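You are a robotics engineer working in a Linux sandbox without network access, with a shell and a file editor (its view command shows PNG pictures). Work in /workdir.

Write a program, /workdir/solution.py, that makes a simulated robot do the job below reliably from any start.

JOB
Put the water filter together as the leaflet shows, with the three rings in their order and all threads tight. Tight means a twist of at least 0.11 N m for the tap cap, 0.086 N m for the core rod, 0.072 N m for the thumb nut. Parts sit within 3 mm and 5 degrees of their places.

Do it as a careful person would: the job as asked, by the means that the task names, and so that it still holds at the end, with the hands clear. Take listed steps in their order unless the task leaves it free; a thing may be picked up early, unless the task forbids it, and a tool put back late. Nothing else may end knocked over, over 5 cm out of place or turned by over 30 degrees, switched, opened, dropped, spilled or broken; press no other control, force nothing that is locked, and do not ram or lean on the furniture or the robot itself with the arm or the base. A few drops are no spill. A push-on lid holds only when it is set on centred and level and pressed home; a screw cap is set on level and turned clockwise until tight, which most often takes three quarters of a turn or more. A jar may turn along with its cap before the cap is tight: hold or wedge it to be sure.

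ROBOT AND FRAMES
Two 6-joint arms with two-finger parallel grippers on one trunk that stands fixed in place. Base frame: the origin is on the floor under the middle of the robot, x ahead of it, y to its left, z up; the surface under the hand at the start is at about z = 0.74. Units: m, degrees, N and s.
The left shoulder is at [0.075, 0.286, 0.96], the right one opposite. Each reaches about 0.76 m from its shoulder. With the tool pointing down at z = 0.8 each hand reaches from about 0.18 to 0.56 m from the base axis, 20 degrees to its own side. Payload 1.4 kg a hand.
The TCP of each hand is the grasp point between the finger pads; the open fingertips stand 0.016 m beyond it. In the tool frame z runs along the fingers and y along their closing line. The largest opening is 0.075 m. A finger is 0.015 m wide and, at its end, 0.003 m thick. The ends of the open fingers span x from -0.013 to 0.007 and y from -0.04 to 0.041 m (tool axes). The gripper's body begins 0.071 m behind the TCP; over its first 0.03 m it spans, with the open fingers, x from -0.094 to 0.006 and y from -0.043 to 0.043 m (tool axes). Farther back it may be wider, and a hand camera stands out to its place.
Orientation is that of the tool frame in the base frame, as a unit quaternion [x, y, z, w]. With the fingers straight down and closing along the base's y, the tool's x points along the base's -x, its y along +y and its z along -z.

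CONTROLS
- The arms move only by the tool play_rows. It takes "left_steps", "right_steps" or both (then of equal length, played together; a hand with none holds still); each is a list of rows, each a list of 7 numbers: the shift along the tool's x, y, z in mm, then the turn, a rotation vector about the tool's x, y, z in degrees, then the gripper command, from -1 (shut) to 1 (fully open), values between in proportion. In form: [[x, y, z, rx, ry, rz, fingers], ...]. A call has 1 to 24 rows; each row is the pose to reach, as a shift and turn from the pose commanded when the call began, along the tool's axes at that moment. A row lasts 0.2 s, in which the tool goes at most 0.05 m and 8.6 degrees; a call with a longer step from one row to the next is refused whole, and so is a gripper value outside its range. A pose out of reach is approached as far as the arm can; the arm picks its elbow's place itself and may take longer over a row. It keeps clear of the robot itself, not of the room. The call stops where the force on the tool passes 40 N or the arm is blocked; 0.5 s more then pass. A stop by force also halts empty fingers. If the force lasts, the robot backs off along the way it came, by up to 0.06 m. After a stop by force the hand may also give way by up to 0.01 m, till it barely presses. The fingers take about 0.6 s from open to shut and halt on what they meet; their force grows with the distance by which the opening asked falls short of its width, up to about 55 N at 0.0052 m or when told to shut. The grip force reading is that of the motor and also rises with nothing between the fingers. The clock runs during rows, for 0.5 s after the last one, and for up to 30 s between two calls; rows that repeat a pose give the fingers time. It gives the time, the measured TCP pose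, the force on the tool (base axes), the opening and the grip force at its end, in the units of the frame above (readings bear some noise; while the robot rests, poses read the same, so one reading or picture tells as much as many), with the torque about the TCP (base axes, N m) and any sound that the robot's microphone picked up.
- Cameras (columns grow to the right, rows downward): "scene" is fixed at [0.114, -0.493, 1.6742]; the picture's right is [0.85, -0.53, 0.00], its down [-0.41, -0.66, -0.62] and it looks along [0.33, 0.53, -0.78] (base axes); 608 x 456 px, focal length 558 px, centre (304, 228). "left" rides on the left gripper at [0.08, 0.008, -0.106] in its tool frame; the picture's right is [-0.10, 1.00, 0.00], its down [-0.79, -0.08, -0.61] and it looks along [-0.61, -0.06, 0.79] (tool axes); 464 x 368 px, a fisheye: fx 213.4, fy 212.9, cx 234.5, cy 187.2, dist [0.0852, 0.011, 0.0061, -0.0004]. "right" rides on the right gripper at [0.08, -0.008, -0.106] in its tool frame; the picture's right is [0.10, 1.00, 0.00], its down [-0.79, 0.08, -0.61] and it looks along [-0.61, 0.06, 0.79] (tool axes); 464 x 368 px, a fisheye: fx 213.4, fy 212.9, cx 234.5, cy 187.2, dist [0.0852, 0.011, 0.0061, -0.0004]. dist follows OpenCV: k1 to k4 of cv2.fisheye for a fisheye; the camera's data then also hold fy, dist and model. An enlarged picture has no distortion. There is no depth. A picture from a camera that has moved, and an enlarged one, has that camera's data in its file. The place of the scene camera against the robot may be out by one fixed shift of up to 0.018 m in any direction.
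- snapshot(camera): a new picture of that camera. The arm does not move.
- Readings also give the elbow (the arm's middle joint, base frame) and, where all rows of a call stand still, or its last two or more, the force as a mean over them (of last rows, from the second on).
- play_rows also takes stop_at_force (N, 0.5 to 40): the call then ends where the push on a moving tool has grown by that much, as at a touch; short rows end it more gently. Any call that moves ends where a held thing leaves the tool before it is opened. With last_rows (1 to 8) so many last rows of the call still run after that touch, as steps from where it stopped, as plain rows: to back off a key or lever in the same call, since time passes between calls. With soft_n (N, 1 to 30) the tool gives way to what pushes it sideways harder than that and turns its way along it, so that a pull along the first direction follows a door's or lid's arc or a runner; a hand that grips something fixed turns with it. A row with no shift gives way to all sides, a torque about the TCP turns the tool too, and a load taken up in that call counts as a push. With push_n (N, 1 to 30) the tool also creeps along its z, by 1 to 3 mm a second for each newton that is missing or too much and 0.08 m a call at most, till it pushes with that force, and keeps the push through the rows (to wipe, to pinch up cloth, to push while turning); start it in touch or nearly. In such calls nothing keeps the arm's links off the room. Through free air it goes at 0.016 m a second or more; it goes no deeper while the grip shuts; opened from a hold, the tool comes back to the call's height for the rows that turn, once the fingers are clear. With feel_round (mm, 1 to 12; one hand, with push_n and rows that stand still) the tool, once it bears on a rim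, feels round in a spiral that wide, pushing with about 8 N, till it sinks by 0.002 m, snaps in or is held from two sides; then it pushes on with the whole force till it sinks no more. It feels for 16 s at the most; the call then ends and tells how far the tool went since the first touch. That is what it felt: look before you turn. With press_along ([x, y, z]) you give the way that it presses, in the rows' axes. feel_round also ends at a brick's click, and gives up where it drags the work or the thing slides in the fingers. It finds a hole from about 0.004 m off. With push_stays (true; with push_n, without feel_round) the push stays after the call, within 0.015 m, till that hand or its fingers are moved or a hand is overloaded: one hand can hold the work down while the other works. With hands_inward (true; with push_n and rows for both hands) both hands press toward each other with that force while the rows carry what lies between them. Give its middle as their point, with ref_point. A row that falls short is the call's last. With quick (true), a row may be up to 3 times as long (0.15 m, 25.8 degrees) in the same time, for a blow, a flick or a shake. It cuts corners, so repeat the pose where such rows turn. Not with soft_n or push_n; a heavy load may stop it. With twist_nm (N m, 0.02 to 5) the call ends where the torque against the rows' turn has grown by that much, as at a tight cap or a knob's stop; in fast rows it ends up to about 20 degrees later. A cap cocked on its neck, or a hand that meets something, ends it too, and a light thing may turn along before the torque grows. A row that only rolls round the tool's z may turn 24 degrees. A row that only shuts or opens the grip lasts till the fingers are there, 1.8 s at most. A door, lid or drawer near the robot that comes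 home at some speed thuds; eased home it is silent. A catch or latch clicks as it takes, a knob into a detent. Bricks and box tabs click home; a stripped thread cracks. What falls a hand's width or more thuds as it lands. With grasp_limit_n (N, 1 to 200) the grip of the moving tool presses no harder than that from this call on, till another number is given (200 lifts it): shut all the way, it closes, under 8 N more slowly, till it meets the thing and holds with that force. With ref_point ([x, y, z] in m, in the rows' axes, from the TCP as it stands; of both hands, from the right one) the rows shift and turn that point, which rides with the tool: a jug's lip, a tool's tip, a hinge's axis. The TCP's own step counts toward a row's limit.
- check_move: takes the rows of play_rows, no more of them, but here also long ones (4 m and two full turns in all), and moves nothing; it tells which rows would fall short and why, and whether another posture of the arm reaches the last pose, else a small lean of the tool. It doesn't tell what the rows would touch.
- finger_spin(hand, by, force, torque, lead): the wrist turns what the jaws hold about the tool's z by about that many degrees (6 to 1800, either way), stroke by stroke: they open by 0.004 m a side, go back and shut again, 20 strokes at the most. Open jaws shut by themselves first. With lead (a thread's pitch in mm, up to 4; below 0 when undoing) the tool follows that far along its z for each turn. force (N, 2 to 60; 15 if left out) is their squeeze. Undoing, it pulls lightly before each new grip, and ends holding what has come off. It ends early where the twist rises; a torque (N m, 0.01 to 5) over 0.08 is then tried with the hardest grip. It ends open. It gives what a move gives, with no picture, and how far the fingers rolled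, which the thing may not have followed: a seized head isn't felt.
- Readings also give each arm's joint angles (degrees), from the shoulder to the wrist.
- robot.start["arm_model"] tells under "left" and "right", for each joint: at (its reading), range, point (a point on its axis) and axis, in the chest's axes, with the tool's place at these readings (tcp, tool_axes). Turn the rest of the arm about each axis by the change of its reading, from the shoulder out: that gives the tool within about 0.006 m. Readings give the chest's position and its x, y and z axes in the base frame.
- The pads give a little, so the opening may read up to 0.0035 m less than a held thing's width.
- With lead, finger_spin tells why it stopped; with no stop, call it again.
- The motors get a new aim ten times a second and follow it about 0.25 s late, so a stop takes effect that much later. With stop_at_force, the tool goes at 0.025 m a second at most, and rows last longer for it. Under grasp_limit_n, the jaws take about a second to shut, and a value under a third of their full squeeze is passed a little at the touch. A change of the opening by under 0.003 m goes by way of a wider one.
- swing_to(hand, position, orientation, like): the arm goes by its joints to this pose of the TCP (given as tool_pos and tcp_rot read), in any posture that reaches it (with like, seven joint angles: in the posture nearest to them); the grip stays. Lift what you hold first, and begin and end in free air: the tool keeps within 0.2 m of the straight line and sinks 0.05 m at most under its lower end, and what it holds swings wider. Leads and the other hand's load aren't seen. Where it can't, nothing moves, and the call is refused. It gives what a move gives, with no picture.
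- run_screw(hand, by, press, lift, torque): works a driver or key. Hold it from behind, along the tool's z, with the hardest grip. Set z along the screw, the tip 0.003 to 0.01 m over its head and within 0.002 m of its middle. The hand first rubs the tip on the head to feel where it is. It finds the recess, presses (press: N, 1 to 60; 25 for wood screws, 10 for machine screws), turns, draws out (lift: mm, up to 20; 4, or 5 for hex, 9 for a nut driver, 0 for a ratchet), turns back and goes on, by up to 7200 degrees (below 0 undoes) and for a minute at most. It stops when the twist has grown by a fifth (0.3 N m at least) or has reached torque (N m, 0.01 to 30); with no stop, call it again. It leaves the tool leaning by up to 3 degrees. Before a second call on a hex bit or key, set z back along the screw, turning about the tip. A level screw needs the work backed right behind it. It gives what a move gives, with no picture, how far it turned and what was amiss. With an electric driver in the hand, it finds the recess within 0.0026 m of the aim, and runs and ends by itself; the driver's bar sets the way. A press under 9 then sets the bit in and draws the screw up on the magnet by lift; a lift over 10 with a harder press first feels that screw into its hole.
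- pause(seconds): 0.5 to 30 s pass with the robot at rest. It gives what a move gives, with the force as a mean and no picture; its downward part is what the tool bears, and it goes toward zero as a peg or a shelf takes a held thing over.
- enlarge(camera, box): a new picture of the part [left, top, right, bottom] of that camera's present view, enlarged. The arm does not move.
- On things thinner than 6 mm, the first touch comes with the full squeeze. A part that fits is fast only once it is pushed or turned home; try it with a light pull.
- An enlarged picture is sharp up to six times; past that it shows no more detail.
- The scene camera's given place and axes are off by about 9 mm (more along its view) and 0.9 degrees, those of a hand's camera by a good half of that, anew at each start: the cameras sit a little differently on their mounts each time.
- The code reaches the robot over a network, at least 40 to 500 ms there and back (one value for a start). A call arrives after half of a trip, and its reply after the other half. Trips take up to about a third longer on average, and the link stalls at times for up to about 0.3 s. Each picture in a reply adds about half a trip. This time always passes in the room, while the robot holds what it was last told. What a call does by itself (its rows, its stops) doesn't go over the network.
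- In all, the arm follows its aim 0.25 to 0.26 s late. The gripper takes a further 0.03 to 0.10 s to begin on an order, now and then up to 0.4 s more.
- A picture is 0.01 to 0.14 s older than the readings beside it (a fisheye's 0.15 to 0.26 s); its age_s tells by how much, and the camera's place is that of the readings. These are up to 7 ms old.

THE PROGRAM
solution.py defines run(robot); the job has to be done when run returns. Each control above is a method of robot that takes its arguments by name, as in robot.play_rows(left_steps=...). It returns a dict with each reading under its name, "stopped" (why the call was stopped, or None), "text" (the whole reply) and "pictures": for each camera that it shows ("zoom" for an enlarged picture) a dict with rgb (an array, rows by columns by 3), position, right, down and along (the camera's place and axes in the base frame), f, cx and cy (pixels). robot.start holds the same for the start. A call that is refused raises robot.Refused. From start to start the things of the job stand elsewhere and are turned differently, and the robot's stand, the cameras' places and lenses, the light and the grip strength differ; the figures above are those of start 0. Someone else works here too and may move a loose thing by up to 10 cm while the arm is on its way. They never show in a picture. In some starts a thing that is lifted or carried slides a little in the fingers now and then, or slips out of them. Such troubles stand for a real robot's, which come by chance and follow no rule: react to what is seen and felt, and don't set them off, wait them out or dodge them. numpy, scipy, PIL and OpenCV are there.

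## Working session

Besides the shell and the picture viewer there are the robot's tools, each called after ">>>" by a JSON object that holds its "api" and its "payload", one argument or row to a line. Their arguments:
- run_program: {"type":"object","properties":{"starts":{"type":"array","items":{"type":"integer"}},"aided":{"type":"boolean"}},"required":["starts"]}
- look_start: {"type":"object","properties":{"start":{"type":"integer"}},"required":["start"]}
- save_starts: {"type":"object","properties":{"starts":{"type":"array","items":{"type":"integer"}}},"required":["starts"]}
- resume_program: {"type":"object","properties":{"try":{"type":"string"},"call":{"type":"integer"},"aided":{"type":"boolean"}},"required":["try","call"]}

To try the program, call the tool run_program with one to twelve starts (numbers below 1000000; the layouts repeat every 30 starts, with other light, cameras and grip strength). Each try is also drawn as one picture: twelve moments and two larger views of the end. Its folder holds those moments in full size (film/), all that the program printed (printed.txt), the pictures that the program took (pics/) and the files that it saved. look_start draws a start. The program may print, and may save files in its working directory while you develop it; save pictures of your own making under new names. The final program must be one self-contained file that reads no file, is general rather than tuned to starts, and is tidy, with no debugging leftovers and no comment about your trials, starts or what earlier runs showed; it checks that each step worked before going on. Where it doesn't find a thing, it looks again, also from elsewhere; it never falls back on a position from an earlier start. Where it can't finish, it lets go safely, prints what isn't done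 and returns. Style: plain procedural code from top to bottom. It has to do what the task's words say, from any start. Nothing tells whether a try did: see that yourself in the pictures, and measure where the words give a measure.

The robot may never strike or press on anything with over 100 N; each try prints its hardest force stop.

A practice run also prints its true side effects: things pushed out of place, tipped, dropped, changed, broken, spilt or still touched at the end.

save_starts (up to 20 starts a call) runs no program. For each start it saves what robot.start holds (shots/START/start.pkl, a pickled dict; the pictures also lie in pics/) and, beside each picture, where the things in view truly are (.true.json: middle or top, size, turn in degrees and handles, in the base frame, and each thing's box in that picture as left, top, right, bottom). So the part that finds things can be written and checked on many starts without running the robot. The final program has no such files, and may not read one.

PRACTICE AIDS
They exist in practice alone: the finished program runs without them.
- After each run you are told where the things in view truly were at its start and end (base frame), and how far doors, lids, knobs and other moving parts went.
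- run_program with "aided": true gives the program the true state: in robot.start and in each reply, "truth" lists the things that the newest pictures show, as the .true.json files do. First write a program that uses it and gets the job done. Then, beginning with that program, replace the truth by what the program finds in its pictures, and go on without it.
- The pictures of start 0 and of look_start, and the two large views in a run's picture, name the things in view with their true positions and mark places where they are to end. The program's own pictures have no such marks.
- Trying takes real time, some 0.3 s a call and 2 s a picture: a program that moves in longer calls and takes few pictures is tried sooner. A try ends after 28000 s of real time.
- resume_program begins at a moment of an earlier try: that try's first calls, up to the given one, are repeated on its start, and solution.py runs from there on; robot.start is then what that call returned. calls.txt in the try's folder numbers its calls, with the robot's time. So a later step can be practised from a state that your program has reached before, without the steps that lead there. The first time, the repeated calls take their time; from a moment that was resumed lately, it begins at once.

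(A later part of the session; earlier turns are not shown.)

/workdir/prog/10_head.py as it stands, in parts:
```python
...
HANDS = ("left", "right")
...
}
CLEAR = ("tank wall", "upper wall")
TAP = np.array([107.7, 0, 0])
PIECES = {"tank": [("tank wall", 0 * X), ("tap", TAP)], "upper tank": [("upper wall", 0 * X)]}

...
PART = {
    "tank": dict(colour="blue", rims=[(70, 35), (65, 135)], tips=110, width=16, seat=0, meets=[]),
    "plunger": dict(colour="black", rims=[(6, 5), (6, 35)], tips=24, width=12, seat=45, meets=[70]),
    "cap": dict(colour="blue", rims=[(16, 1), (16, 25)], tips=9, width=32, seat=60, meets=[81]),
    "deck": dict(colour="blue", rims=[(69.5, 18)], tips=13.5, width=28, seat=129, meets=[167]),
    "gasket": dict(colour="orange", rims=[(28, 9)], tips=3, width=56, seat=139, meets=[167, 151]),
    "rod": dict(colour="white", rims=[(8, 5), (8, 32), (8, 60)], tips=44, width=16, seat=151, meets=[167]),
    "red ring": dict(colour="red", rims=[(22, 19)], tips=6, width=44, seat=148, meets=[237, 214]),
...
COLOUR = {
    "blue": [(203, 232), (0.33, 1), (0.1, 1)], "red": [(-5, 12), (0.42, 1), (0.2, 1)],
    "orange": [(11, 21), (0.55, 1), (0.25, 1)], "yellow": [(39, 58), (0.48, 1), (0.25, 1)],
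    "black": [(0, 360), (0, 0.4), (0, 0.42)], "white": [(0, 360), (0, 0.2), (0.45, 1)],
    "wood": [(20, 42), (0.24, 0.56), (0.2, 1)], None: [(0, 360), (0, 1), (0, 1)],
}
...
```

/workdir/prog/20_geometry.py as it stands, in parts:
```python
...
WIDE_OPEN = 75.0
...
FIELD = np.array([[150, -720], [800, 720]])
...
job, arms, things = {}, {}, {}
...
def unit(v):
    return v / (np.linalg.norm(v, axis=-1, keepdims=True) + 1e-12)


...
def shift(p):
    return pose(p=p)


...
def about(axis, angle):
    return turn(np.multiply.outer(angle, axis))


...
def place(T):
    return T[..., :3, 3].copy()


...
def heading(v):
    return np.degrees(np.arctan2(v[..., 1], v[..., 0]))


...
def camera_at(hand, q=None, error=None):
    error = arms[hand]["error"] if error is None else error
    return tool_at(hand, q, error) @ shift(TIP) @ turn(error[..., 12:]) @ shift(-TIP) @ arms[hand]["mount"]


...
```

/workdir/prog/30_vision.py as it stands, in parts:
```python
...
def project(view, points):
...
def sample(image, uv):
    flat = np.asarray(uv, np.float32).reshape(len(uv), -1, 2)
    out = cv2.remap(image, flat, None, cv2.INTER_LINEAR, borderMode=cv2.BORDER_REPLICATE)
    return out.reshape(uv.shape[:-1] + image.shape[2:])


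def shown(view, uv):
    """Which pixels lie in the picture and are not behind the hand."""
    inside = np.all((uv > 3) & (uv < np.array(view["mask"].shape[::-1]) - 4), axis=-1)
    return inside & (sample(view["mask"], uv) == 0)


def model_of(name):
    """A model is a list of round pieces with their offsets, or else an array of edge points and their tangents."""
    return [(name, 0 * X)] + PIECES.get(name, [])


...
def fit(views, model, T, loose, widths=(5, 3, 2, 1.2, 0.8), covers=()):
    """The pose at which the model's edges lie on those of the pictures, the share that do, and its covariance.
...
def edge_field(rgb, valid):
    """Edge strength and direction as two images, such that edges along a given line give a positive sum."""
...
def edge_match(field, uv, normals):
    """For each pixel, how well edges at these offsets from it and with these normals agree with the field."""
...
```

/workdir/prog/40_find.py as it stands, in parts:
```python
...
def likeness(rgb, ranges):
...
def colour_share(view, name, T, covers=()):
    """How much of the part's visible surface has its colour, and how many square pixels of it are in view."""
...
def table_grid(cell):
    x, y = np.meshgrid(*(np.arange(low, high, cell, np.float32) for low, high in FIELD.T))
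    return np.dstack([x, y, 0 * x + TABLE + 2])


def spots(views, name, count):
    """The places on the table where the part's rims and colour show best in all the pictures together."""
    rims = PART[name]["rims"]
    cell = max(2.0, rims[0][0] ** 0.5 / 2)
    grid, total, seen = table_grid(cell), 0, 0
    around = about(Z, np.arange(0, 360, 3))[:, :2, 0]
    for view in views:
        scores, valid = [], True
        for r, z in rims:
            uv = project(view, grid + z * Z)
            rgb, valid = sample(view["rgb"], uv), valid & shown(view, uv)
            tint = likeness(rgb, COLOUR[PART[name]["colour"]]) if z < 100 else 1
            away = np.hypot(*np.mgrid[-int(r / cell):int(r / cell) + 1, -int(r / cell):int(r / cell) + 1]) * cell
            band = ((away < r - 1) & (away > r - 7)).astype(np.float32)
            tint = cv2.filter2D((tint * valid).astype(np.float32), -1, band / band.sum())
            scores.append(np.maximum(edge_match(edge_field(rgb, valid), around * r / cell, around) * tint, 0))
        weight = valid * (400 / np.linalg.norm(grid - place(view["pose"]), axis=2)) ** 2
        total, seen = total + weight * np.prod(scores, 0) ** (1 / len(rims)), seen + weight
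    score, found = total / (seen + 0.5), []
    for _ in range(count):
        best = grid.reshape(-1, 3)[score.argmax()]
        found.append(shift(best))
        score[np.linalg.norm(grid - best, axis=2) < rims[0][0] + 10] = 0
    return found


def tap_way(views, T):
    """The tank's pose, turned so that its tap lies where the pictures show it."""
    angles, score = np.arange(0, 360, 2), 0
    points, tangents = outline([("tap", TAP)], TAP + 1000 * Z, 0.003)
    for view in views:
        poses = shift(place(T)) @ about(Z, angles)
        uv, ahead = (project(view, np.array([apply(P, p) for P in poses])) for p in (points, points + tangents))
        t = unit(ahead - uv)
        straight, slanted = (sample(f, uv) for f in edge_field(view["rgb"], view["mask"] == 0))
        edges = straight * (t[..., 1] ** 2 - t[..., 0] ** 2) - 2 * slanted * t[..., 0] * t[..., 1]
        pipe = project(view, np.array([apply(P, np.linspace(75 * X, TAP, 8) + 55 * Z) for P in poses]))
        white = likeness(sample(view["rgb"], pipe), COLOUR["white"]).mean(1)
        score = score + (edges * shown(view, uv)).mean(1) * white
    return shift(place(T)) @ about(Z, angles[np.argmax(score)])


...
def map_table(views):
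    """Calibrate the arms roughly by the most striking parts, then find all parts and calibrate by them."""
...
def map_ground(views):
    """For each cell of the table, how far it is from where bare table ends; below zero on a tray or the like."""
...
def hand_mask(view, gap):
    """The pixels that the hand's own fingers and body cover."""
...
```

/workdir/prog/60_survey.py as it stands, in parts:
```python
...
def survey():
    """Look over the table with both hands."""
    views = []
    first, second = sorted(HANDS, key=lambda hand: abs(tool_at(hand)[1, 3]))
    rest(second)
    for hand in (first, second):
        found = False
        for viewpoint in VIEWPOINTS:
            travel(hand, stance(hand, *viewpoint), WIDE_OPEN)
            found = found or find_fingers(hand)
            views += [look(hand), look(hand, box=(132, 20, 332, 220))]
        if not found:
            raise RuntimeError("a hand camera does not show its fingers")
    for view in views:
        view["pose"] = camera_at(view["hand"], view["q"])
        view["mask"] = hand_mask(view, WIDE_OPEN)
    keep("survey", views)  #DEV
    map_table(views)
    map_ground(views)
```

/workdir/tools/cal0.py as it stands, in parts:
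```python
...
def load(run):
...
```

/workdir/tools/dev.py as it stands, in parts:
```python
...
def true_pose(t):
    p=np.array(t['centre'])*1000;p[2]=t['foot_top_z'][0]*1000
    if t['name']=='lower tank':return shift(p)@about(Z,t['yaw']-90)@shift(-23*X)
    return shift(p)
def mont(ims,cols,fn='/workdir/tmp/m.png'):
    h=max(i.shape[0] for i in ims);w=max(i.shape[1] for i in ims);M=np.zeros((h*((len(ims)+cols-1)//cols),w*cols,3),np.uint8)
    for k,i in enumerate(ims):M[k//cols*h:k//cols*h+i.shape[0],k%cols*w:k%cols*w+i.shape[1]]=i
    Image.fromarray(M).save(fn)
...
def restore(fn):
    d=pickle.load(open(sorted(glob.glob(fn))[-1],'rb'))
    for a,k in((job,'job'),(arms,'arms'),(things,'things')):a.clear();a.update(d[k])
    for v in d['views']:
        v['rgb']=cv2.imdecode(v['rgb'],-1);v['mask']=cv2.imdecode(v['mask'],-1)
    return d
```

View /workdir/tmp/leaf.png

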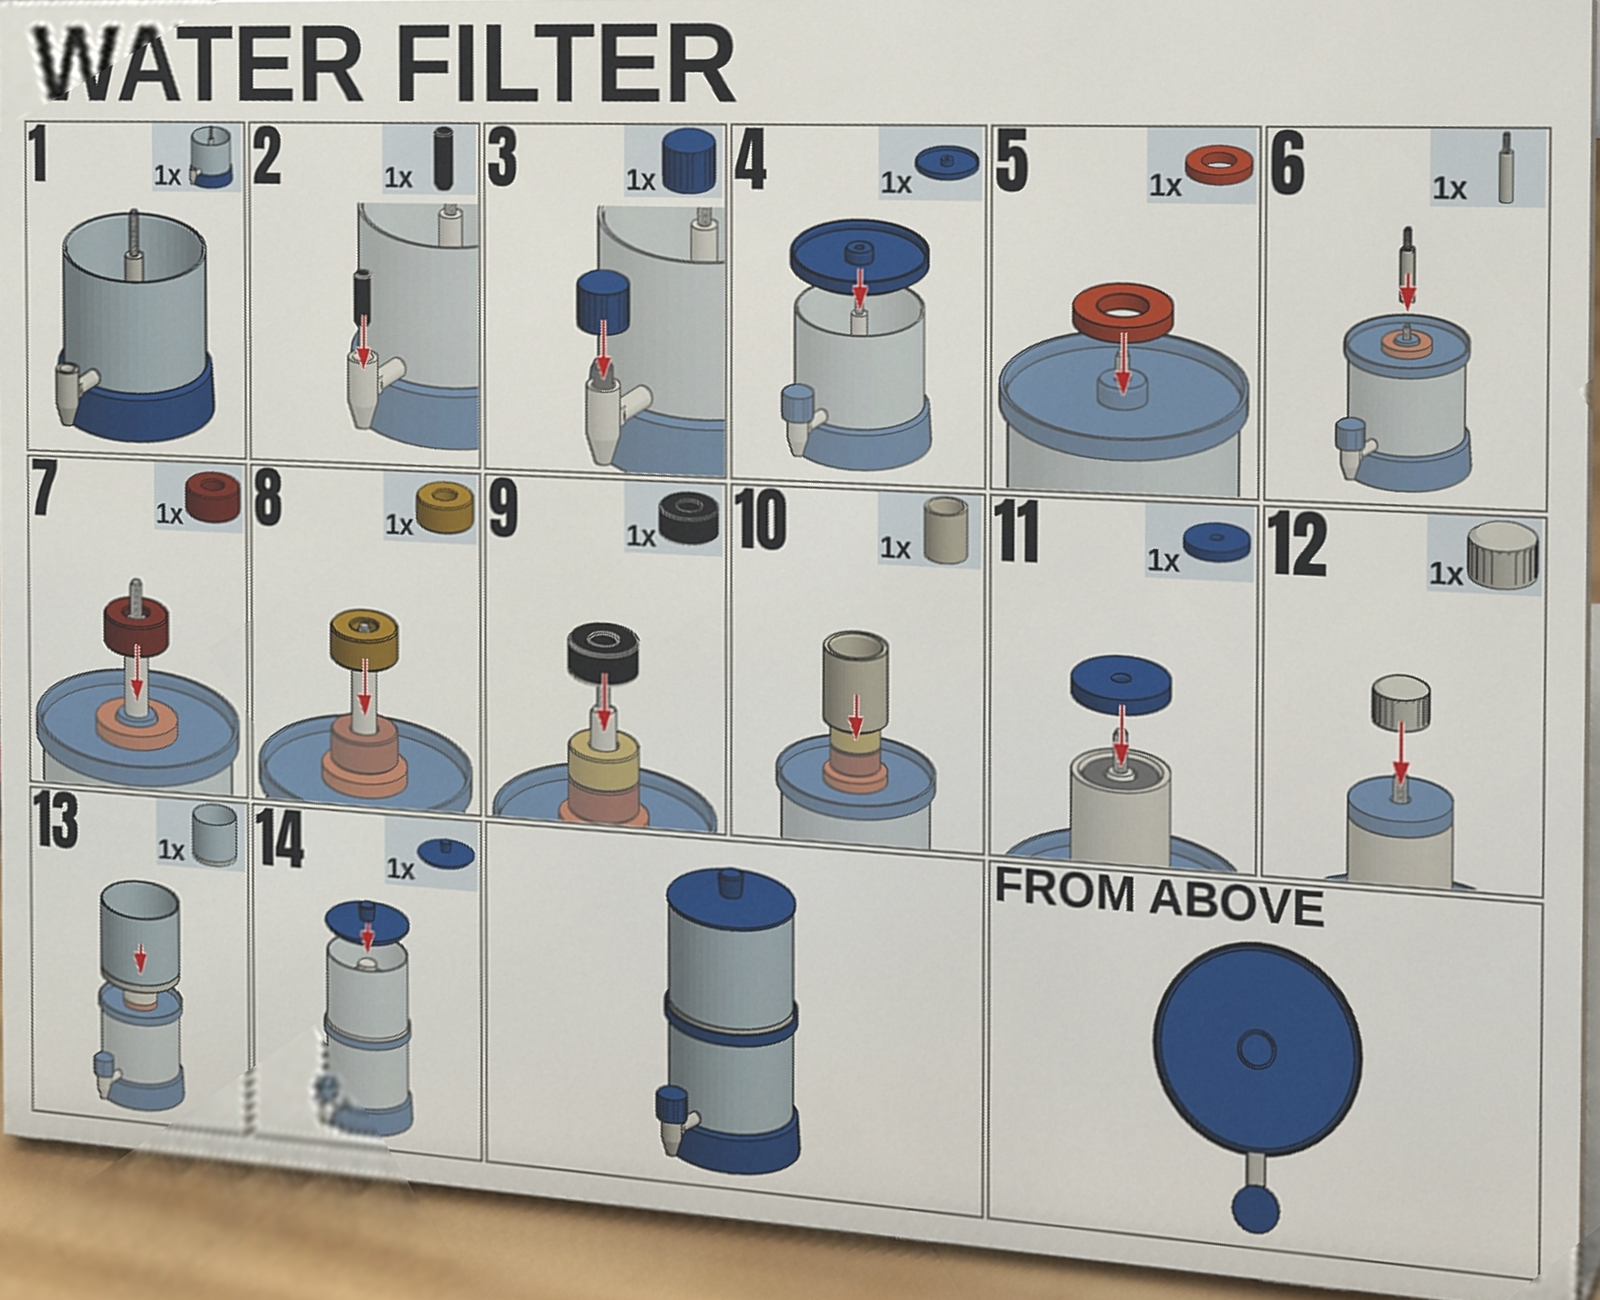

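```bash
cd /workdir && python - <<'E'
import json
for t in json.load(open('shots/0/pics/000_scene.true.json'))['things']:
    print({k:v for k,v in t.items() if k not in('box',)})
E
cat runs/008_start1/out.txt | head -70; cat runs/008_start1/calls.txt | head -20
```

```text
{'name': 'lower tank', 'centre': [0.445, 0.021, 0.823], 'size': [0.144, 0.19, 0.167], 'yaw': -97.0, 'tilt': 0, 'foot_top_z': [0.74, 0.907]}
{'name': 'tap plunger', 'centre': [0.31, -0.071, 0.758], 'size': [0.012, 0.012, 0.036], 'yaw': -123.0, 'tilt': 0, 'foot_top_z': [0.74, 0.776]}
{'name': 'filter deck', 'centre': [0.31, 0.217, 0.755], 'size': [0.139, 0.139, 0.022], 'yaw': -90.0, 'tilt': 0, 'foot_top_z': [0.744, 0.766]}
{'name': 'gasket', 'centre': [0.353, -0.129, 0.748], 'size': [0.056, 0.056, 0.009], 'yaw': 158.0, 'tilt': 0, 'foot_top_z': [0.744, 0.753]}
{'name': 'mineral ring', 'centre': [0.267, -0.161, 0.754], 'size': [0.044, 0.044, 0.02], 'yaw': 4.0, 'tilt': 0, 'foot_top_z': [0.744, 0.764]}
{'name': 'sand ring', 'centre': [0.404, -0.273, 0.754], 'size': [0.044, 0.044, 0.02], 'yaw': -117.0, 'tilt': 0, 'foot_top_z': [0.744, 0.764]}
{'name': 'carbon ring', 'centre': [0.661, -0.212, 0.75], 'size': [0.044, 0.044, 0.02], 'yaw': 33.0, 'tilt': 0, 'foot_top_z': [0.74, 0.76]}
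{'name': 'ceramic sleeve', 'centre': [0.475, -0.13, 0.776], 'size': [0.056, 0.056, 0.065], 'yaw': -90.0, 'tilt': 0, 'foot_top_z': [0.744, 0.809]}
{'name': 'end plate', 'centre': [0.329, 0.396, 0.748], 'size': [0.056, 0.056, 0.009], 'yaw': -132.0, 'tilt': 0, 'foot_top_z': [0.744, 0.753]}
{'name': 'upper tank', 'centre': [0.46, 0.373, 0.803], 'size': [0.13, 0.13, 0.118], 'yaw': -90.0, 'tilt': 0, 'foot_top_z': [0.744, 0.862]}
{'name': 'filter lid', 'centre': [0.46, 0.217, 0.762], 'size': [0.134, 0.134, 0.037], 'yaw': -90.0, 'tilt': 0, 'foot_top_z': [0.744, 0.781]}
{'name': 'tap cap', 'centre': [0.322, -0.415, 0.753], 'size': [0.032, 0.032, 0.027], 'yaw': -78.0, 'tilt': 0, 'foot_top_z': [0.74, 0.767]}
{'name': 'core rod', 'centre': [0.485, -0.283, 0.787], 'size': [0.016, 0.016, 0.086], 'yaw': 90.0, 'tilt': 0, 'foot_top_z': [0.744, 0.83]}
{'name': 'thumb nut', 'centre': [0.213, 0.011, 0.75], 'size': [0.03, 0.03, 0.02], 'yaw': -47.0, 'tilt': 0, 'foot_top_z': [0.74, 0.76]}
{'name': 'green tray', 'centre': [0.385, 0.295, 0.746], 'size': [0.32, 0.31, 0.012], 'yaw': -90.0, 'tilt': 0, 'foot_top_z': [0.74, 0.752]}
{'name': 'grey tray', 'centre': [0.385, -0.205, 0.746], 'size': [0.25, 0.3, 0.012], 'yaw': -90.0, 'tilt': 0, 'foot_top_z': [0.74, 0.752]}
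[3 4]   fingers left [-4.5  3.2  3.2] 0.84
[19 19]      still moving [-0.8  0.3 -0.3]
[20 19]   fingers right [-6.9 -1.5  4.2] 0.91
[34 31]    candidate plate 0.75 [273.8 293.5 742.9]  
[34 31]    candidate cap 0.73 [ 382.2 -455.7  740.3]  
[34 31]    candidate gasket 0.72 [ 209.6 -402.8  741.3]  
[34 31]    candidate yellow ring 0.63 [ 330.6 -191.8  744. ]  
[34 31]    candidate red ring 0.62 [ 326.4 -260.5  744.3]  
[34 31]    candidate nut 0.61 [ 269.8 -321.8  744.6]  
[34 31]    candidate lid 0.56 [453.9 169.4 744.5]  
[34 31]    candidate black ring 0.52 [ 506.8 -456.5  740.7]  
[34 31]    candidate plunger 0.47 [ 354.7 -117.6  741. ]  
[34 31]    candidate deck 0.46 [302.7 168.9 741.8]  
[34 31]    candidate upper tank 0.45 [466.4 324.7 743.6]  
[34 31]    candidate sleeve 0.4 [255.4 -14.2 740.7]  
[34 31]    candidate tank 0.38 [459.7 -13.7 739.8]  
[34 31]    candidate nut 0.32 [657.1  61.9 742.1]  had
[34 31]    candidate rod 0.22 [721.8 126.2 742.1]  
[34 31]    candidate red ring 0.21 [699.3 575.6 741.1]  had
[34 31]    candidate yellow ring 0.21 [ 688.8 -415.5  741.4]  had
[34 31]    candidate red ring 0.2 [657.1 415.9 741.4]  had
[34 31] left [11.7 -1.6 -9.6 -0.4 -1.   0.   0.1  1.6 -2.7  6.9  0.9  2.8  0.4  0.   0. ]
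[34 31] right [-11.7   1.6  -2.7   0.2  -1.4   0.    0.2   1.4  -1.5   0.3  -1.7   0.6   0.1   0.4   0.2]
[34 31] tank [-5.8 -0.1 -0.2]
[34 31] plunger [-6.3  0.1  2.1]
[34 31] cap [-7.4 -1.1  0.7]
[34 31] deck [-7.3  1.5 -1.1]
[34 31] gasket [-7.8 -0.8  1.3]
[34 31] rod [238.  457.5  -2.1]
[34 31] red ring [-6.7 -0.5  0.1]
[34 31] yellow ring [-6.4 -0.1  0.2]
[34 31] black ring [-6.1 -1.6  0.9]
[34 31] sleeve [-7.1  1.2  1.3]
[34 31] plate [-7.3  3.1 -0.7]
[34 31] nut [-7.5 -1.   0.4]
[34 31] upper tank [-4.7  3.   0.5]
[34 31] lid [-5.3  1.7  0.6]
[35 31] 900 every row is in reach
[36 31] 890 every row is in reach
[37 31] 880 every row is in reach
[38 31] 870 every row is in reach
[39 31] 860 every row is in reach
[40 31] 850 right hand would fall short: row 1 (row 1: the arm would mee
[40 31] real 226.78 cpu 36.48
1 1.9 s play_rows
2 4.0 s play_rows
3 4.2 s enlarge
4 4.7 s snapshot
5 5.0 s enlarge
6 7.3 s play_rows
7 7.5 s snapshot
8 7.9 s enlarge
9 10.0 s play_rows
10 10.2 s snapshot
11 10.6 s enlarge
12 13.1 s play_rows
13 13.3 s snapshot
14 13.7 s enlarge
15 16.0 s play_rows
16 16.2 s snapshot
17 16.6 s enlarge
18 19.1 s play_rows
19 19.3 s enlarge
20 19.7 s enlarge
```

```bash
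cd /workdir && python - <<'E'
import re
s=open('prog/40_find.py').read()
a=s.index('def spots(');b=s.index('def tap_way(')
s=s[:a]+'''def rim_match(view, grid, name, r, z):
    """For each cell of the grid, how well the picture shows this rim of the part standing there, and if it could."""
    cell, uv = grid[0, 1, 0] - grid[0, 0, 0], project(view, grid + z * Z)
    rgb, valid = sample(view["rgb"], uv), shown(view, uv)
    field = edge_field(rgb, valid)
    if name in SLIM:
        n = unit(np.cross(grid - place(view["pose"]), Z))[..., :2]
        upright = np.maximum(field[0] * (n[..., 0] ** 2 - n[..., 1] ** 2) + 2 * field[1] * n[..., 0] * n[..., 1], 0)
        sides = [sample(upright, ((grid - grid[0, 0])[..., :2] + side * n) / cell) for side in (-r, r)]
        edges = np.sqrt(sides[0] * sides[1])
    else:
        ring = about(Z, np.arange(0, 360, 3))[:, :2, 0]
        edges = edge_match(field, ring * r / cell, ring)
    tint = likeness(rgb, COLOUR[PART[name]["colour"]]) if z < 70 else 1
    away = np.hypot(*np.mgrid[-int(r / cell):int(r / cell) + 1, -int(r / cell):int(r / cell) + 1]) * cell
    band = ((away < r - 1) & (away > r - 7)).astype(np.float32)
    return np.maximum(edges * cv2.filter2D((tint * valid).astype(np.float32), -1, band / band.sum()), 0), valid


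def spots(views, name, count):
    """The places on the table where the part's rims and colour show best in all the pictures together."""
    rims = PART[name]["rims"]
    grid = table_grid(max(2.0, rims[0][0] ** 0.5 / 2))
    total, seen = np.zeros((2,) + grid.shape[:2])
    for view in views:
        coarse = grid[::8, ::8]
        rows, columns = np.nonzero(shown(view, project(view, coarse))
                                   & (np.linalg.norm(coarse - place(view["pose"]), axis=2) < 600))
        if len(rows) > 8:
            cut = np.s_[8 * rows.min():8 * rows.max() + 8, 8 * columns.min():8 * columns.max() + 8]
            scores, valid = zip(*(rim_match(view, grid[cut], name, r, z) for r, z in rims))
            weight = np.all(valid, 0) * (400 / np.linalg.norm(grid[cut] - place(view["pose"]), axis=2)) ** 2
            total[cut] += weight * np.prod(scores, 0) ** (1 / len(rims))
            seen[cut] += weight
    score, found = total / (seen + 0.5), []
    for _ in range(count):
        best = grid.reshape(-1, 3)[score.argmax()]
        found.append(shift(best))
        score[np.linalg.norm(grid - best, axis=2) < rims[0][0] + 10] = 0
    return found


'''+s[b:]
open('prog/40_find.py','w').write(s)
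s=open('prog/10_head.py').read()
s=s.replace('rims=[(8, 5), (8, 32), (8, 60)]','rims=[(8, 8), (8, 32), (8, 56), (4, 78)]').replace('rims=[(6, 5), (6, 35)]','rims=[(6, 5), (6, 18), (6, 32)]')
s=s.replace('CLEAR = ("tank wall", "upper wall")\n','CLEAR = ("tank wall", "upper wall")\nSLIM = ("plunger", "rod")\n')
open('prog/10_head.py','w').write(s)
s=open('prog/60_survey.py').read()
s=s.replace('''    for view in views:
        view["pose"] = camera_at(view["hand"], view["q"])
        view["mask"] = hand_mask(view, WIDE_OPEN)
''','''    for view in views:
        view["pose"] = camera_at(view["hand"], view["q"])
        view["mask"] = hand_mask(view, WIDE_OPEN)
''')
open('prog/60_survey.py','w').write(s)
E
cat > tools/t_map2.py <<'E'
from dev import *
import dev
for r in sys.argv[1:]:
    d=restore(f'runs/{r}/k*survey.pkl');views=d['views'];TT={n:true_pose(t) for n,t in d['truth'].items()}
    if r.startswith('008'):
      for h in HANDS:
        own=[v for v in views if v['hand']==h];v=own[0]
        m=cv2.erode(v['mask'],np.ones((15,15)))[:260]>0;c=v['rgb'][:260][m].mean(0);g=c.mean()/c
        for v in own:v['rgb']=np.clip(v['rgb']*g,0,255).astype(np.uint8)
    t=time.time();L=[];dev.log=lambda *a:L.append(a);map_table(views);map_ground(views);print('\n',r,round(time.time()-t),len(job['sightings']))
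    off=np.median([place(things[n]['pose'])-place(TT[n]) for n in things],0) if TT else 0
    for n in PART:
        if n not in things:print('MISSING',n);continue
        print(f' {n}',np.round(place(things[n]['pose'])-place(TT[n])-off).astype(int) if TT else '',np.array([a[2] for a in L if a[1]==n]),round(heading(things[n]['pose'][:3,0])-heading(TT[n][:3,0]),1) if n=='tank' and TT else '',end=';')
E
(PYTHONPATH=tools python tools/t_map2.py 008_start1 008_start2 008_start15 > tmp/a.txt 2>&1 &  PYTHONPATH=tools python tools/t_map2.py 008_start4 008_start5 008_start12 > tmp/b.txt 2>&1; wait); cat tmp/a.txt tmp/b.txt
```

```text
Traceback (most recent call last):
  File "/workdir/tools/t_map2.py", line 1, in <module>
    from dev import *
  File "/workdir/tools/dev.py", line 6, in <module>
    for f in sorted(glob.glob('/workdir/prog/[0-8]*.py')):exec(compile(open(f).read(),f,'exec'))
                                                          ~~~~^^^^^^^^^^^^^^^^^^^^^^^^^^^^^^^^^^
  File "/workdir/prog/10_head.py", line 6, in <module>
    import cv2
ModuleNotFoundError: No module named 'cv2'
Traceback (most recent call last):
  File "/workdir/tools/t_map2.py", line 1, in <module>
    from dev import *
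  File "/workdir/tools/dev.py", line 6, in <module>
    for f in sorted(glob.glob('/workdir/prog/[0-8]*.py')):exec(compile(open(f).read(),f,'exec'))
                                                          ~~~~^^^^^^^^^^^^^^^^^^^^^^^^^^^^^^^^^^
  File "/workdir/prog/10_head.py", line 6, in <module>
    import cv2
ModuleNotFoundError: No module named 'cv2'
```

```bash
cd /workdir && (python tools/t_map2.py 008_start1 008_start2 008_start15 > tmp/a.txt 2>&1 &  python tools/t_map2.py 008_start4 008_start5 008_start12 > tmp/b.txt 2>&1; wait); cat tmp/a.txt tmp/b.txt
```

```text
 008_start1 34 137
 tank [ 1  0 -1] [0.41] 359.2; plunger [0 0 1] [0.51] ; cap [-1 -1  0] [0.76] ; deck [ 0  1 -2] [0.47] ; gasket [-1 -1  1] [0.71] ; rod [208 437   1] [0.27 0.26 0.22] ; red ring [0 0 0] [0.6] ; yellow ring [0 0 0] [0.62 0.2 ] ; black ring [ 0 -2  0] [0.53] ; sleeve [0 1 1] [0.46] ; plate [ 0  3 -1] [0.73] ; nut [-1 -1  0] [0.6  0.33 0.2 ] ; upper tank [3 3 0] [0.47] ; lid [2 1 0] [0.57] ;
 008_start2 32 153
 tank [0 0 0] [0.41] 0.6; plunger [-1  0  0] [0.57 0.24] ; cap [ 2 -2  2] [0.71] ; deck [-1  1 -1] [0.51] ; gasket [ 2 -2  0] [0.71] ;MISSING rod
 red ring [ 0 -1  0] [0.63 0.23 0.22] ; yellow ring [ 1 -1  0] [0.64 0.27 0.25] ; black ring [ 2 -2  1] [0.6] ; sleeve [2 0 0] [0.44] ; plate [-1  2 -1] [0.65] ; nut [-1 -1  0] [0.65] ; upper tank [0 3 1] [0.4] ; lid [0 1 1] [0.56] ;
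 008_start15 32 128
 tank [0 1 0] [0.44] 0.1; plunger [ 0 -1  0] [0.64] ; cap [2 1 1] [0.54] ; deck [-2  0 -1] [0.52] ; gasket [-1  0  1] [0.64] ;MISSING rod
 red ring [ 0 -2  0] [0.55 0.24] ; yellow ring [ 2 -1  0] [0.49 0.26 0.23] ; black ring [0 0 0] [0.62] ; sleeve [1 0 0] [0.47 0.25] ; plate [-3  0  0] [0.75] ; nut [2 0 2] [0.53 0.32] ; upper tank [-2  2 -1] [0.36] ; lid [-2  1  1] [0.67] ;
 008_start4 39 139
 tank [0 0 0] [0.42] -0.2; plunger [-1 -1  2] [0.52 0.24] ; cap [-2  0  1] [0.76] ; deck [-1  1 -2] [0.5] ; gasket [ 0 -1  0] [0.68] ; rod [202 507  -3] [0.21] ; red ring [ 0 -2  0] [0.59 0.2 ] ; yellow ring [0 0 0] [0.55 0.22 0.22] ; black ring [-1  0  1] [0.57] ; sleeve [ 0 -1  1] [0.43] ; plate [-1  2 -1] [0.7] ; nut [0 0 1] [0.53 0.3  0.28 0.21] ; upper tank [0 2 0] [0.44] ; lid [0 1 0] [0.56] ;
 008_start5 33 141
 tank [0 0 0] [0.44] 0.2; plunger [-1  0  0] [0.54] ; cap [ 1 -2  0] [0.61] ; deck [-1  1 -1] [0.55] ; gasket [ 0 -2 -1] [0.74] ; rod [186 501   0] [0.29] ; red ring [ 1 -2  0] [0.52 0.23 0.21] ; yellow ring [ 0 -2  0] [0.58 0.24 0.23] ; black ring [-1  0  0] [0.57] ; sleeve [-1  0  0] [0.6  0.25] ; plate [ 0  2 -1] [0.74] ; nut [ 0 -2  0] [0.63 0.39] ; upper tank [1 1 0] [0.54] ; lid [1 1 0] [0.62] ;
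 008_start12 32 140
 tank [0 0 0] [0.42] 0.2; plunger [0 0 1] [0.57] ; cap [ 0 -1  0] [0.68] ; deck [ 0  0 -2] [0.49] ; gasket [-1 -1 -1] [0.79] ;MISSING rod
 red ring [ 0 -1 -1] [0.65 0.23 0.21] ; yellow ring [0 0 0] [0.52 0.23 0.22] ; black ring [-1  0  0] [0.62] ; sleeve [ 0 -1  1] [0.55] ; plate [ 0  1 -2] [0.7] ; nut [ 0 -1  0] [0.49 0.35 0.2 ] ; upper tank [1 1 0] [0.45] ; lid [1 1 0] [0.59] ;
```

```bash
cd /workdir && cat > tmp/a.py <<'E'
import sys;sys.path.insert(0,'tools')
from dev import *
ims=[]
for r in ('008_start1','008_start2','008_start12'):
    d=restore(f'runs/{r}/k*mapped.pkl');ar={h:dict(a) for h,a in arms.items()};th=dict(things)
    TT={n:true_pose(t) for n,t in d['truth'].items()}
    off=np.median([place(things[n]['pose'])-place(TT[n]) for n in things],0)
    views=restore(f'runs/{r}/k*survey.pkl')['views'];arms.update(ar)
    for h in HANDS:
        own=[v for v in views if v['hand']==h];v=own[0]
        m=cv2.erode(v['mask'],np.ones((15,15)))[:260]>0;c=v['rgb'][:260][m].mean(0);g=c.mean()/c
        for v in own:v['rgb']=np.clip(v['rgb']*g,0,255).astype(np.uint8);v['pose']=camera_at(h,v['q'])
    T=shift(off)@TT['rod'];T,sc,_=fit(views,model_of('rod'),T,(2,.3,3),(1.5,1,.7));print(r,place(T),sc,[place(s)[:2] for s in spots(views,'rod',14)])
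    grid=table_grid(2.);c=np.rint((place(T)[:2]-FIELD[0])/2).astype(int);g=grid[c[1]-20:c[1]+21,c[0]-20:c[0]+21]
    for v in views[10:]:
        uv=project(v,place(T)+40*Z)
        print([round(float(rim_match(v,g,'rod',r,z)[0][20,20]),2) for r,z in PART['rod']['rims']],colour_share(v,'rod',T))
        im=cv2.getRectSubPix(v['rgb'],(150,150),tuple(map(float,uv)));ims.append(im)
mont(ims,10)
E
python tmp/a.py
```

```text
008_start1 [ 478.94 -334.07  744.45] 0.5071034202399344 [array([686., 166.]), array([682., 104.]), array([400., 348.]), array([ 230., -248.]), array([722., 162.]), array([230., 304.]), array([ 228., -284.]), array([ 228., -266.]), array([ 174., -466.]), array([ 458., -142.]), array([748., 160.]), array([780., 158.]), array([388., 126.]), array([ 236., -316.])]
[0.0, 0.28, 0.4, 0.21] (np.float64(0.9823863914551271), np.float64(213.27057241951175))
[0.0, 0.0, 0.0, 0.0] (np.float64(0.0), np.float64(0.0))
[0.02, 0.23, 0.43, 0.18] (np.float64(0.9184903064757426), np.float64(274.9636214174808))
[0.0, 0.0, 0.0, 0.0] (np.float64(0.9764695117088319), np.float64(244.13343685813126))
[0.1, 0.12, 0.43, 0.43] (np.float64(0.9031614296889238), np.float64(230.16988579332104))
[0.0, 0.27, 0.38, 0.4] (np.float64(0.9924071294985723), np.float64(785.3479320831063))
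[0.09, 0.11, 0.21, 0.06] (np.float64(0.9879583095059625), np.float64(326.30705320363404))
[0.01, 0.23, 0.11, 0.12] (np.float64(0.9414168462087091), np.float64(1113.4784504358647))
[0.25, 0.07, 0.24, 0.43] (np.float64(0.9072357973259331), np.float64(196.91571376195557))
[0.25, 0.0, 0.08, 0.41] (np.float64(0.947037509281367), np.float64(671.9229009792318))
008_start2 [ 596.05 -233.84  744.67] 0.545773869656861 [array([ 212., -444.]), array([586., 490.]), array([204., 442.]), array([568., 494.]), array([546., 492.]), array([604., 492.]), array([524., 492.]), array([ 214., -426.]), array([ 208., -490.]), array([ 254., -254.]), array([222., 444.]), array([254., 214.]), array([ 252., -198.]), array([760., 252.])]
[0.09, 0.18, 0.35, 0.33] (np.float64(0.9460539609667519), np.float64(202.89141631029784))
[0.0, 0.0, 0.0, 0.0] (np.float64(0.0), np.float64(0.0))
[0.0, 0.29, 0.33, 0.39] (np.float64(0.839642169162744), np.float64(270.6618816827524))
[0.0, 0.2, 0.29, 0.36] (np.float64(0.9990469399039085), np.float64(923.8566835203169))
[0.2, 0.14, 0.44, 0.44] (np.float64(0.976950881724048), np.float64(204.7193669850747))
[0.0, 0.29, 0.37, 0.12] (np.float64(0.9941702970406211), np.float64(634.7181868049956))
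[0.0, 0.27, 0.19, 0.3] (np.float64(0.7123084690927229), np.float64(262.13766839770057))
[0.18, 0.3, 0.22, 0.4] (np.float64(0.8969724994680605), np.float64(894.5068737377444))
[0.28, 0.14, 0.38, 0.42] (np.float64(0.9166752385983715), np.float64(146.92723517293052))
[0.32, 0.14, 0.0, 0.0] (np.float64(0.9999998391947139), np.float64(242.73668335718477))
008_start12 [ 493.75 -286.85  744.47] 0.5336514366160243 [array([440., 446.]), array([430., 146.]), array([496., 448.]), array([298., 452.]), array([328., 452.]), array([412., 148.]), array([784., 288.]), array([692., 328.]), array([ 244., -290.]), array([ 304., -136.]), array([280., 452.]), array([420., 454.]), array([ 244., -258.]), array([346., 452.])]
[0.0, 0.36, 0.39, 0.36] (np.float64(0.9349203029823377), np.float64(232.41366594780857))
[0.0, 0.0, 0.0, 0.0] (np.float64(0.0), np.float64(0.0))
[0.03, 0.27, 0.39, 0.18] (np.float64(0.9574696353441293), np.float64(286.22920100891304))
[0.0, 0.2, 0.4, 0.12] (np.float64(0.9999991711884573), np.float64(764.347135277487))
[0.04, 0.27, 0.41, 0.39] (np.float64(0.9350428618183113), np.float64(246.78539924034152))
[0.0, 0.26, 0.31, 0.44] (np.float64(0.9999726705597621), np.float64(842.1017904589145))
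[0.05, 0.32, 0.29, 0.16] (np.float64(0.9144253046131436), np.float64(334.82068924893036))
[0.0, 0.31, 0.15, 0.07] (np.float64(0.9999999999991153), np.float64(1130.2235567955531))
[0.1, 0.17, 0.0, 0.18] (np.float64(0.8289776473652377), np.float64(196.05234577472913))
[0.31, 0.02, 0.14, 0.27] (np.float64(0.965814522920714), np.float64(668.9685796097339))
```

View /workdir/tmp/m.png

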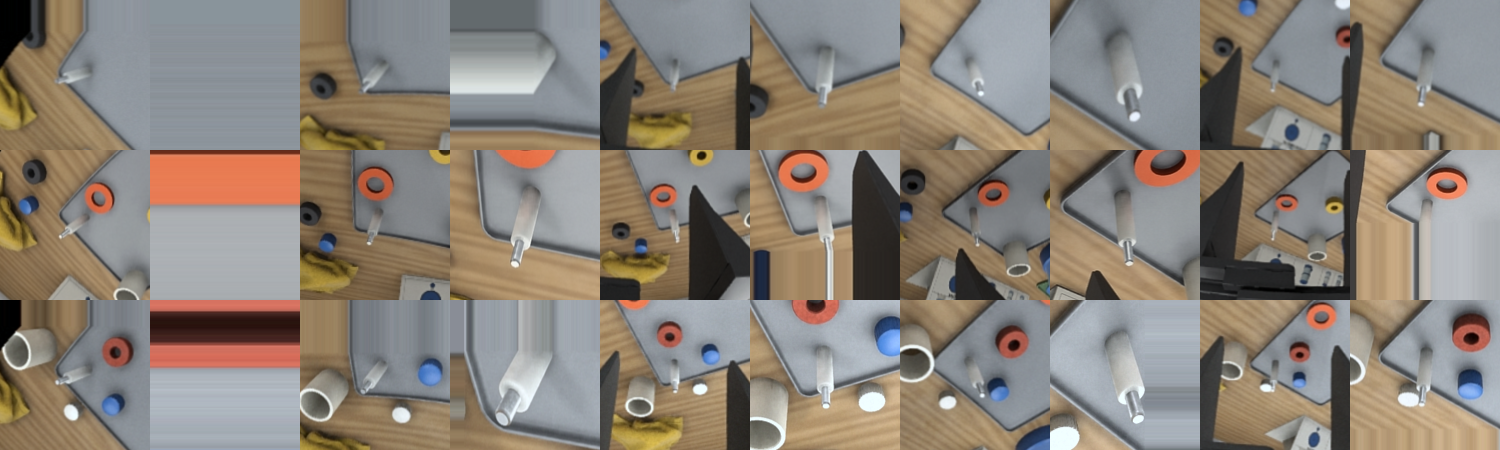

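```bash
cd /workdir && python - <<'E'
s=open('prog/10_head.py').read()
s=s.replace('rims=[(8, 8), (8, 32), (8, 56), (4, 78)]','rims=[(8, 36), (8, 56), (4, 78), (3.5, 85)]')
open('prog/10_head.py','w').write(s)
s=open('prog/40_find.py').read()
s=s.replace("np.prod(scores, 0) ** (1 / len(rims))","np.prod(np.add(scores, 0.01), 0) ** (0.5 / len(rims))")
open('prog/40_find.py','w').write(s)
s=open('tmp/a.py').read()
s=s.replace("for r in ('008_start1','008_start2','008_start12')","for r in ('008_start1','008_start2','008_start12','008_start4','008_start5','008_start15')").replace("for v in views[10:]:","for v in []:").replace("mont(ims,10)","").replace("'rod',14)","'rod',6)")
open('tmp/a.py','w').write(s)
E
python tmp/a.py
```

```text
008_start1 [ 478.94 -334.07  744.45] 0.5071034202399344 [array([688., 166.]), array([382., 130.]), array([228., 320.]), array([680., 104.]), array([400., 348.]), array([ 480., -332.])]
008_start2 [ 596.05 -233.84  744.67] 0.545773869656861 [array([522., 490.]), array([ 596., -234.]), array([566., 494.]), array([544., 494.]), array([596., 488.]), array([ 212., -446.])]
008_start12 [ 493.75 -286.85  744.47] 0.5336514366160243 [array([424., 148.]), array([422., 448.]), array([ 494., -286.]), array([490., 448.]), array([298., 452.]), array([692., 330.])]
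008_start4 [ 491.3  -336.42  744.07] 0.5247801003001532 [array([ 492., -336.]), array([620., 174.]), array([ 240., -290.]), array([ 240., -268.]), array([594., 172.]), array([616., 112.])]
008_start5 [ 476.42 -334.68  743.97] 0.5451986565940155 [array([ 476., -334.]), array([670., 230.]), array([ 226., -268.]), array([ 226., -286.]), array([ 224., -308.]), array([ 660., -186.])]
008_start15 [ 491.73 -379.6   743.51] 0.5575328675711286 [array([ 334., -182.]), array([ 308., -182.]), array([ 382., -180.]), array([632., 186.]), array([328., 192.]), array([ 404., -180.])]
```

```bash
cd /workdir && python - <<'E'
s=open('prog/40_find.py').read()
old=s[s.index("        sides = [sample(upright"):s.index("    else:\n        ring =")]
new='''        cells, blue = (grid - grid[0, 0])[..., :2] / cell, cv2.blur(rgb[..., 2] * np.float32(SLIM[name]), (3, 3))
        beside = np.maximum(*(sample(blue, cells + side * n * (r + 5) / cell) for side in (-1, 1)))
        edges = np.sqrt(np.multiply(*(sample(upright, cells + side * n * r / cell) for side in (-1, 1))))
        edges *= np.clip((blue - beside + 5) / 25, 0, 1)
'''
s=s.replace(old,new)
open('prog/40_find.py','w').write(s)
s=open('prog/10_head.py').read()
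s=s.replace('SLIM = ("plunger", "rod")\n','# Parts that are spotted by their upright sides, as darker or lighter than what lies beside them.\nSLIM = {"plunger": -1, "rod": 1}\n')
s=s.replace('rims=[(8, 36), (8, 56), (4, 78), (3.5, 85)]','rims=[(8, 42), (8, 58), (3.5, 85)]')
open('prog/10_head.py','w').write(s)
E
python tmp/a.py;(python tools/t_map2.py 008_start1 008_start2 008_start15 > tmp/a.txt 2>&1 &  python tools/t_map2.py 008_start4 008_start5 008_start12 > tmp/b.txt 2>&1; wait); cat tmp/a.txt tmp/b.txt
```

```text
008_start1 [ 478.94 -334.07  744.45] 0.5071034202399344 [array([ 478., -332.]), array([404., 348.]), array([234., -18.]), array([282., -20.]), array([742., 160.]), array([674., 150.])]
008_start2 [ 596.05 -233.84  744.67] 0.545773869656861 [array([ 212., -446.]), array([580., 488.]), array([528., 486.]), array([204., 442.]), array([598., 488.]), array([ 598., -234.])]
008_start12 [ 493.75 -286.85  744.47] 0.5336514366160243 [array([ 494., -286.]), array([536., 406.]), array([432., 436.]), array([480., 434.]), array([494., 448.]), array([390., 154.])]
008_start4 [ 491.3  -336.42  744.07] 0.5247801003001532 [array([ 492., -336.]), array([ 404., -156.]), array([650., 174.]), array([608., 112.]), array([484., 264.]), array([544., 324.])]
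008_start5 [ 476.42 -334.68  743.97] 0.5451986565940155 [array([ 476., -334.]), array([482., 386.]), array([218.,  46.]), array([714., 232.]), array([392., 348.]), array([530., 328.])]
008_start15 [ 491.73 -379.6   743.51] 0.5575328675711286 [array([ 400., -192.]), array([ 490., -378.]), array([ 556., -122.]), array([678., 188.]), array([438., 214.]), array([404., 310.])]

 008_start1 26 140
 tank [ 1  0 -1] [0.41] 359.2; plunger [0 0 1] [0.51] ; cap [-1 -1  0] [0.75] ; deck [ 0  2 -2] [0.48] ; gasket [-1  0  1] [0.71] ; rod [ 0 -1  0] [0.48] ; red ring [0 0 0] [0.6] ; yellow ring [0 0 0] [0.62 0.2 ] ; black ring [ 0 -1  0] [0.53] ; sleeve [0 1 1] [0.46] ; plate [ 0  3 -1] [0.74] ; nut [-1 -1  0] [0.6  0.32 0.21] ; upper tank [3 3 0] [0.47] ; lid [2 2 0] [0.57] ;
 008_start2 26 153
 tank [0 0 0] [0.41] 0.5; plunger [-1  0  0] [0.58] ; cap [ 2 -2  2] [0.71] ; deck [-1  1 -1] [0.51] ; gasket [ 2 -2  0] [0.71] ;MISSING rod
 red ring [ 0 -1  0] [0.63 0.22 0.21] ; yellow ring [ 1 -1  0] [0.64 0.27 0.25] ; black ring [ 2 -2  1] [0.61] ; sleeve [2 0 0] [0.44] ; plate [-1  2 -1] [0.65] ; nut [-1  0  0] [0.65 0.23] ; upper tank [-1  3  1] [0.4] ; lid [0 1 1] [0.55] ;
 008_start15 27 139
 tank [0 1 0] [0.44] 0.1; plunger [ 0 -1  0] [0.64] ; cap [2 1 1] [0.56] ; deck [-2  0 -1] [0.54] ; gasket [-1  0  1] [0.64] ; rod [ 1  0 -1] [0.45] ; red ring [ 0 -2  0] [0.55 0.24] ; yellow ring [ 2 -1  0] [0.5  0.23] ; black ring [0 0 0] [0.63] ; sleeve [1 0 0] [0.48 0.25] ; plate [-3  0  0] [0.75] ; nut [2 1 2] [0.54 0.34] ; upper tank [-2  2  0] [0.49] ; lid [-2  1  1] [0.67] ;
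 008_start4 26 140
 tank [0 0 0] [0.42] -0.2; plunger [-1 -1  2] [0.51] ; cap [-2  0  1] [0.76] ; deck [-1  1 -2] [0.45] ; gasket [ 0 -1  0] [0.68] ; rod [ 0 -1 -1] [0.48 0.22 0.2 ] ; red ring [ 0 -1  0] [0.59 0.2 ] ; yellow ring [0 0 0] [0.55 0.22 0.22] ; black ring [-1  0  1] [0.57] ; sleeve [0 0 1] [0.42] ; plate [-1  2 -1] [0.7] ; nut [0 0 1] [0.53 0.3  0.28] ; upper tank [0 2 0] [0.46] ; lid [0 1 0] [0.56] ;
 008_start5 27 142
 tank [1 0 0] [0.44] 0.2; plunger [-1  0  0] [0.54] ; cap [ 1 -1  0] [0.61] ; deck [ 0  1 -1] [0.55] ; gasket [ 0 -2 -1] [0.74] ; rod [ 0 -1 -1] [0.51] ; red ring [ 0 -2  0] [0.52 0.23 0.21] ; yellow ring [-1 -2  0] [0.58 0.24 0.23] ; black ring [0 0 0] [0.57] ; sleeve [0 0 0] [0.6] ; plate [ 1  2 -1] [0.74] ; nut [-1 -2  0] [0.63 0.39] ; upper tank [2 2 0] [0.54] ; lid [2 1 0] [0.62] ;
 008_start12 27 153
 tank [0 0 0] [0.42] 0.2; plunger [0 0 1] [0.58] ; cap [ 0 -1  0] [0.67] ; deck [ 0  0 -2] [0.5] ; gasket [-1 -1 -1] [0.79] ; rod [ 0 -1  0] [0.51] ; red ring [ 0  0 -1] [0.65 0.24 0.21] ; yellow ring [0 0 0] [0.52 0.23 0.22] ; black ring [-1  0  0] [0.62] ; sleeve [-1 -1  1] [0.55] ; plate [ 0  1 -2] [0.69] ; nut [0 0 0] [0.49 0.35] ; upper tank [1 1 0] [0.45] ; lid [1 1 0] [0.6] ;
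```

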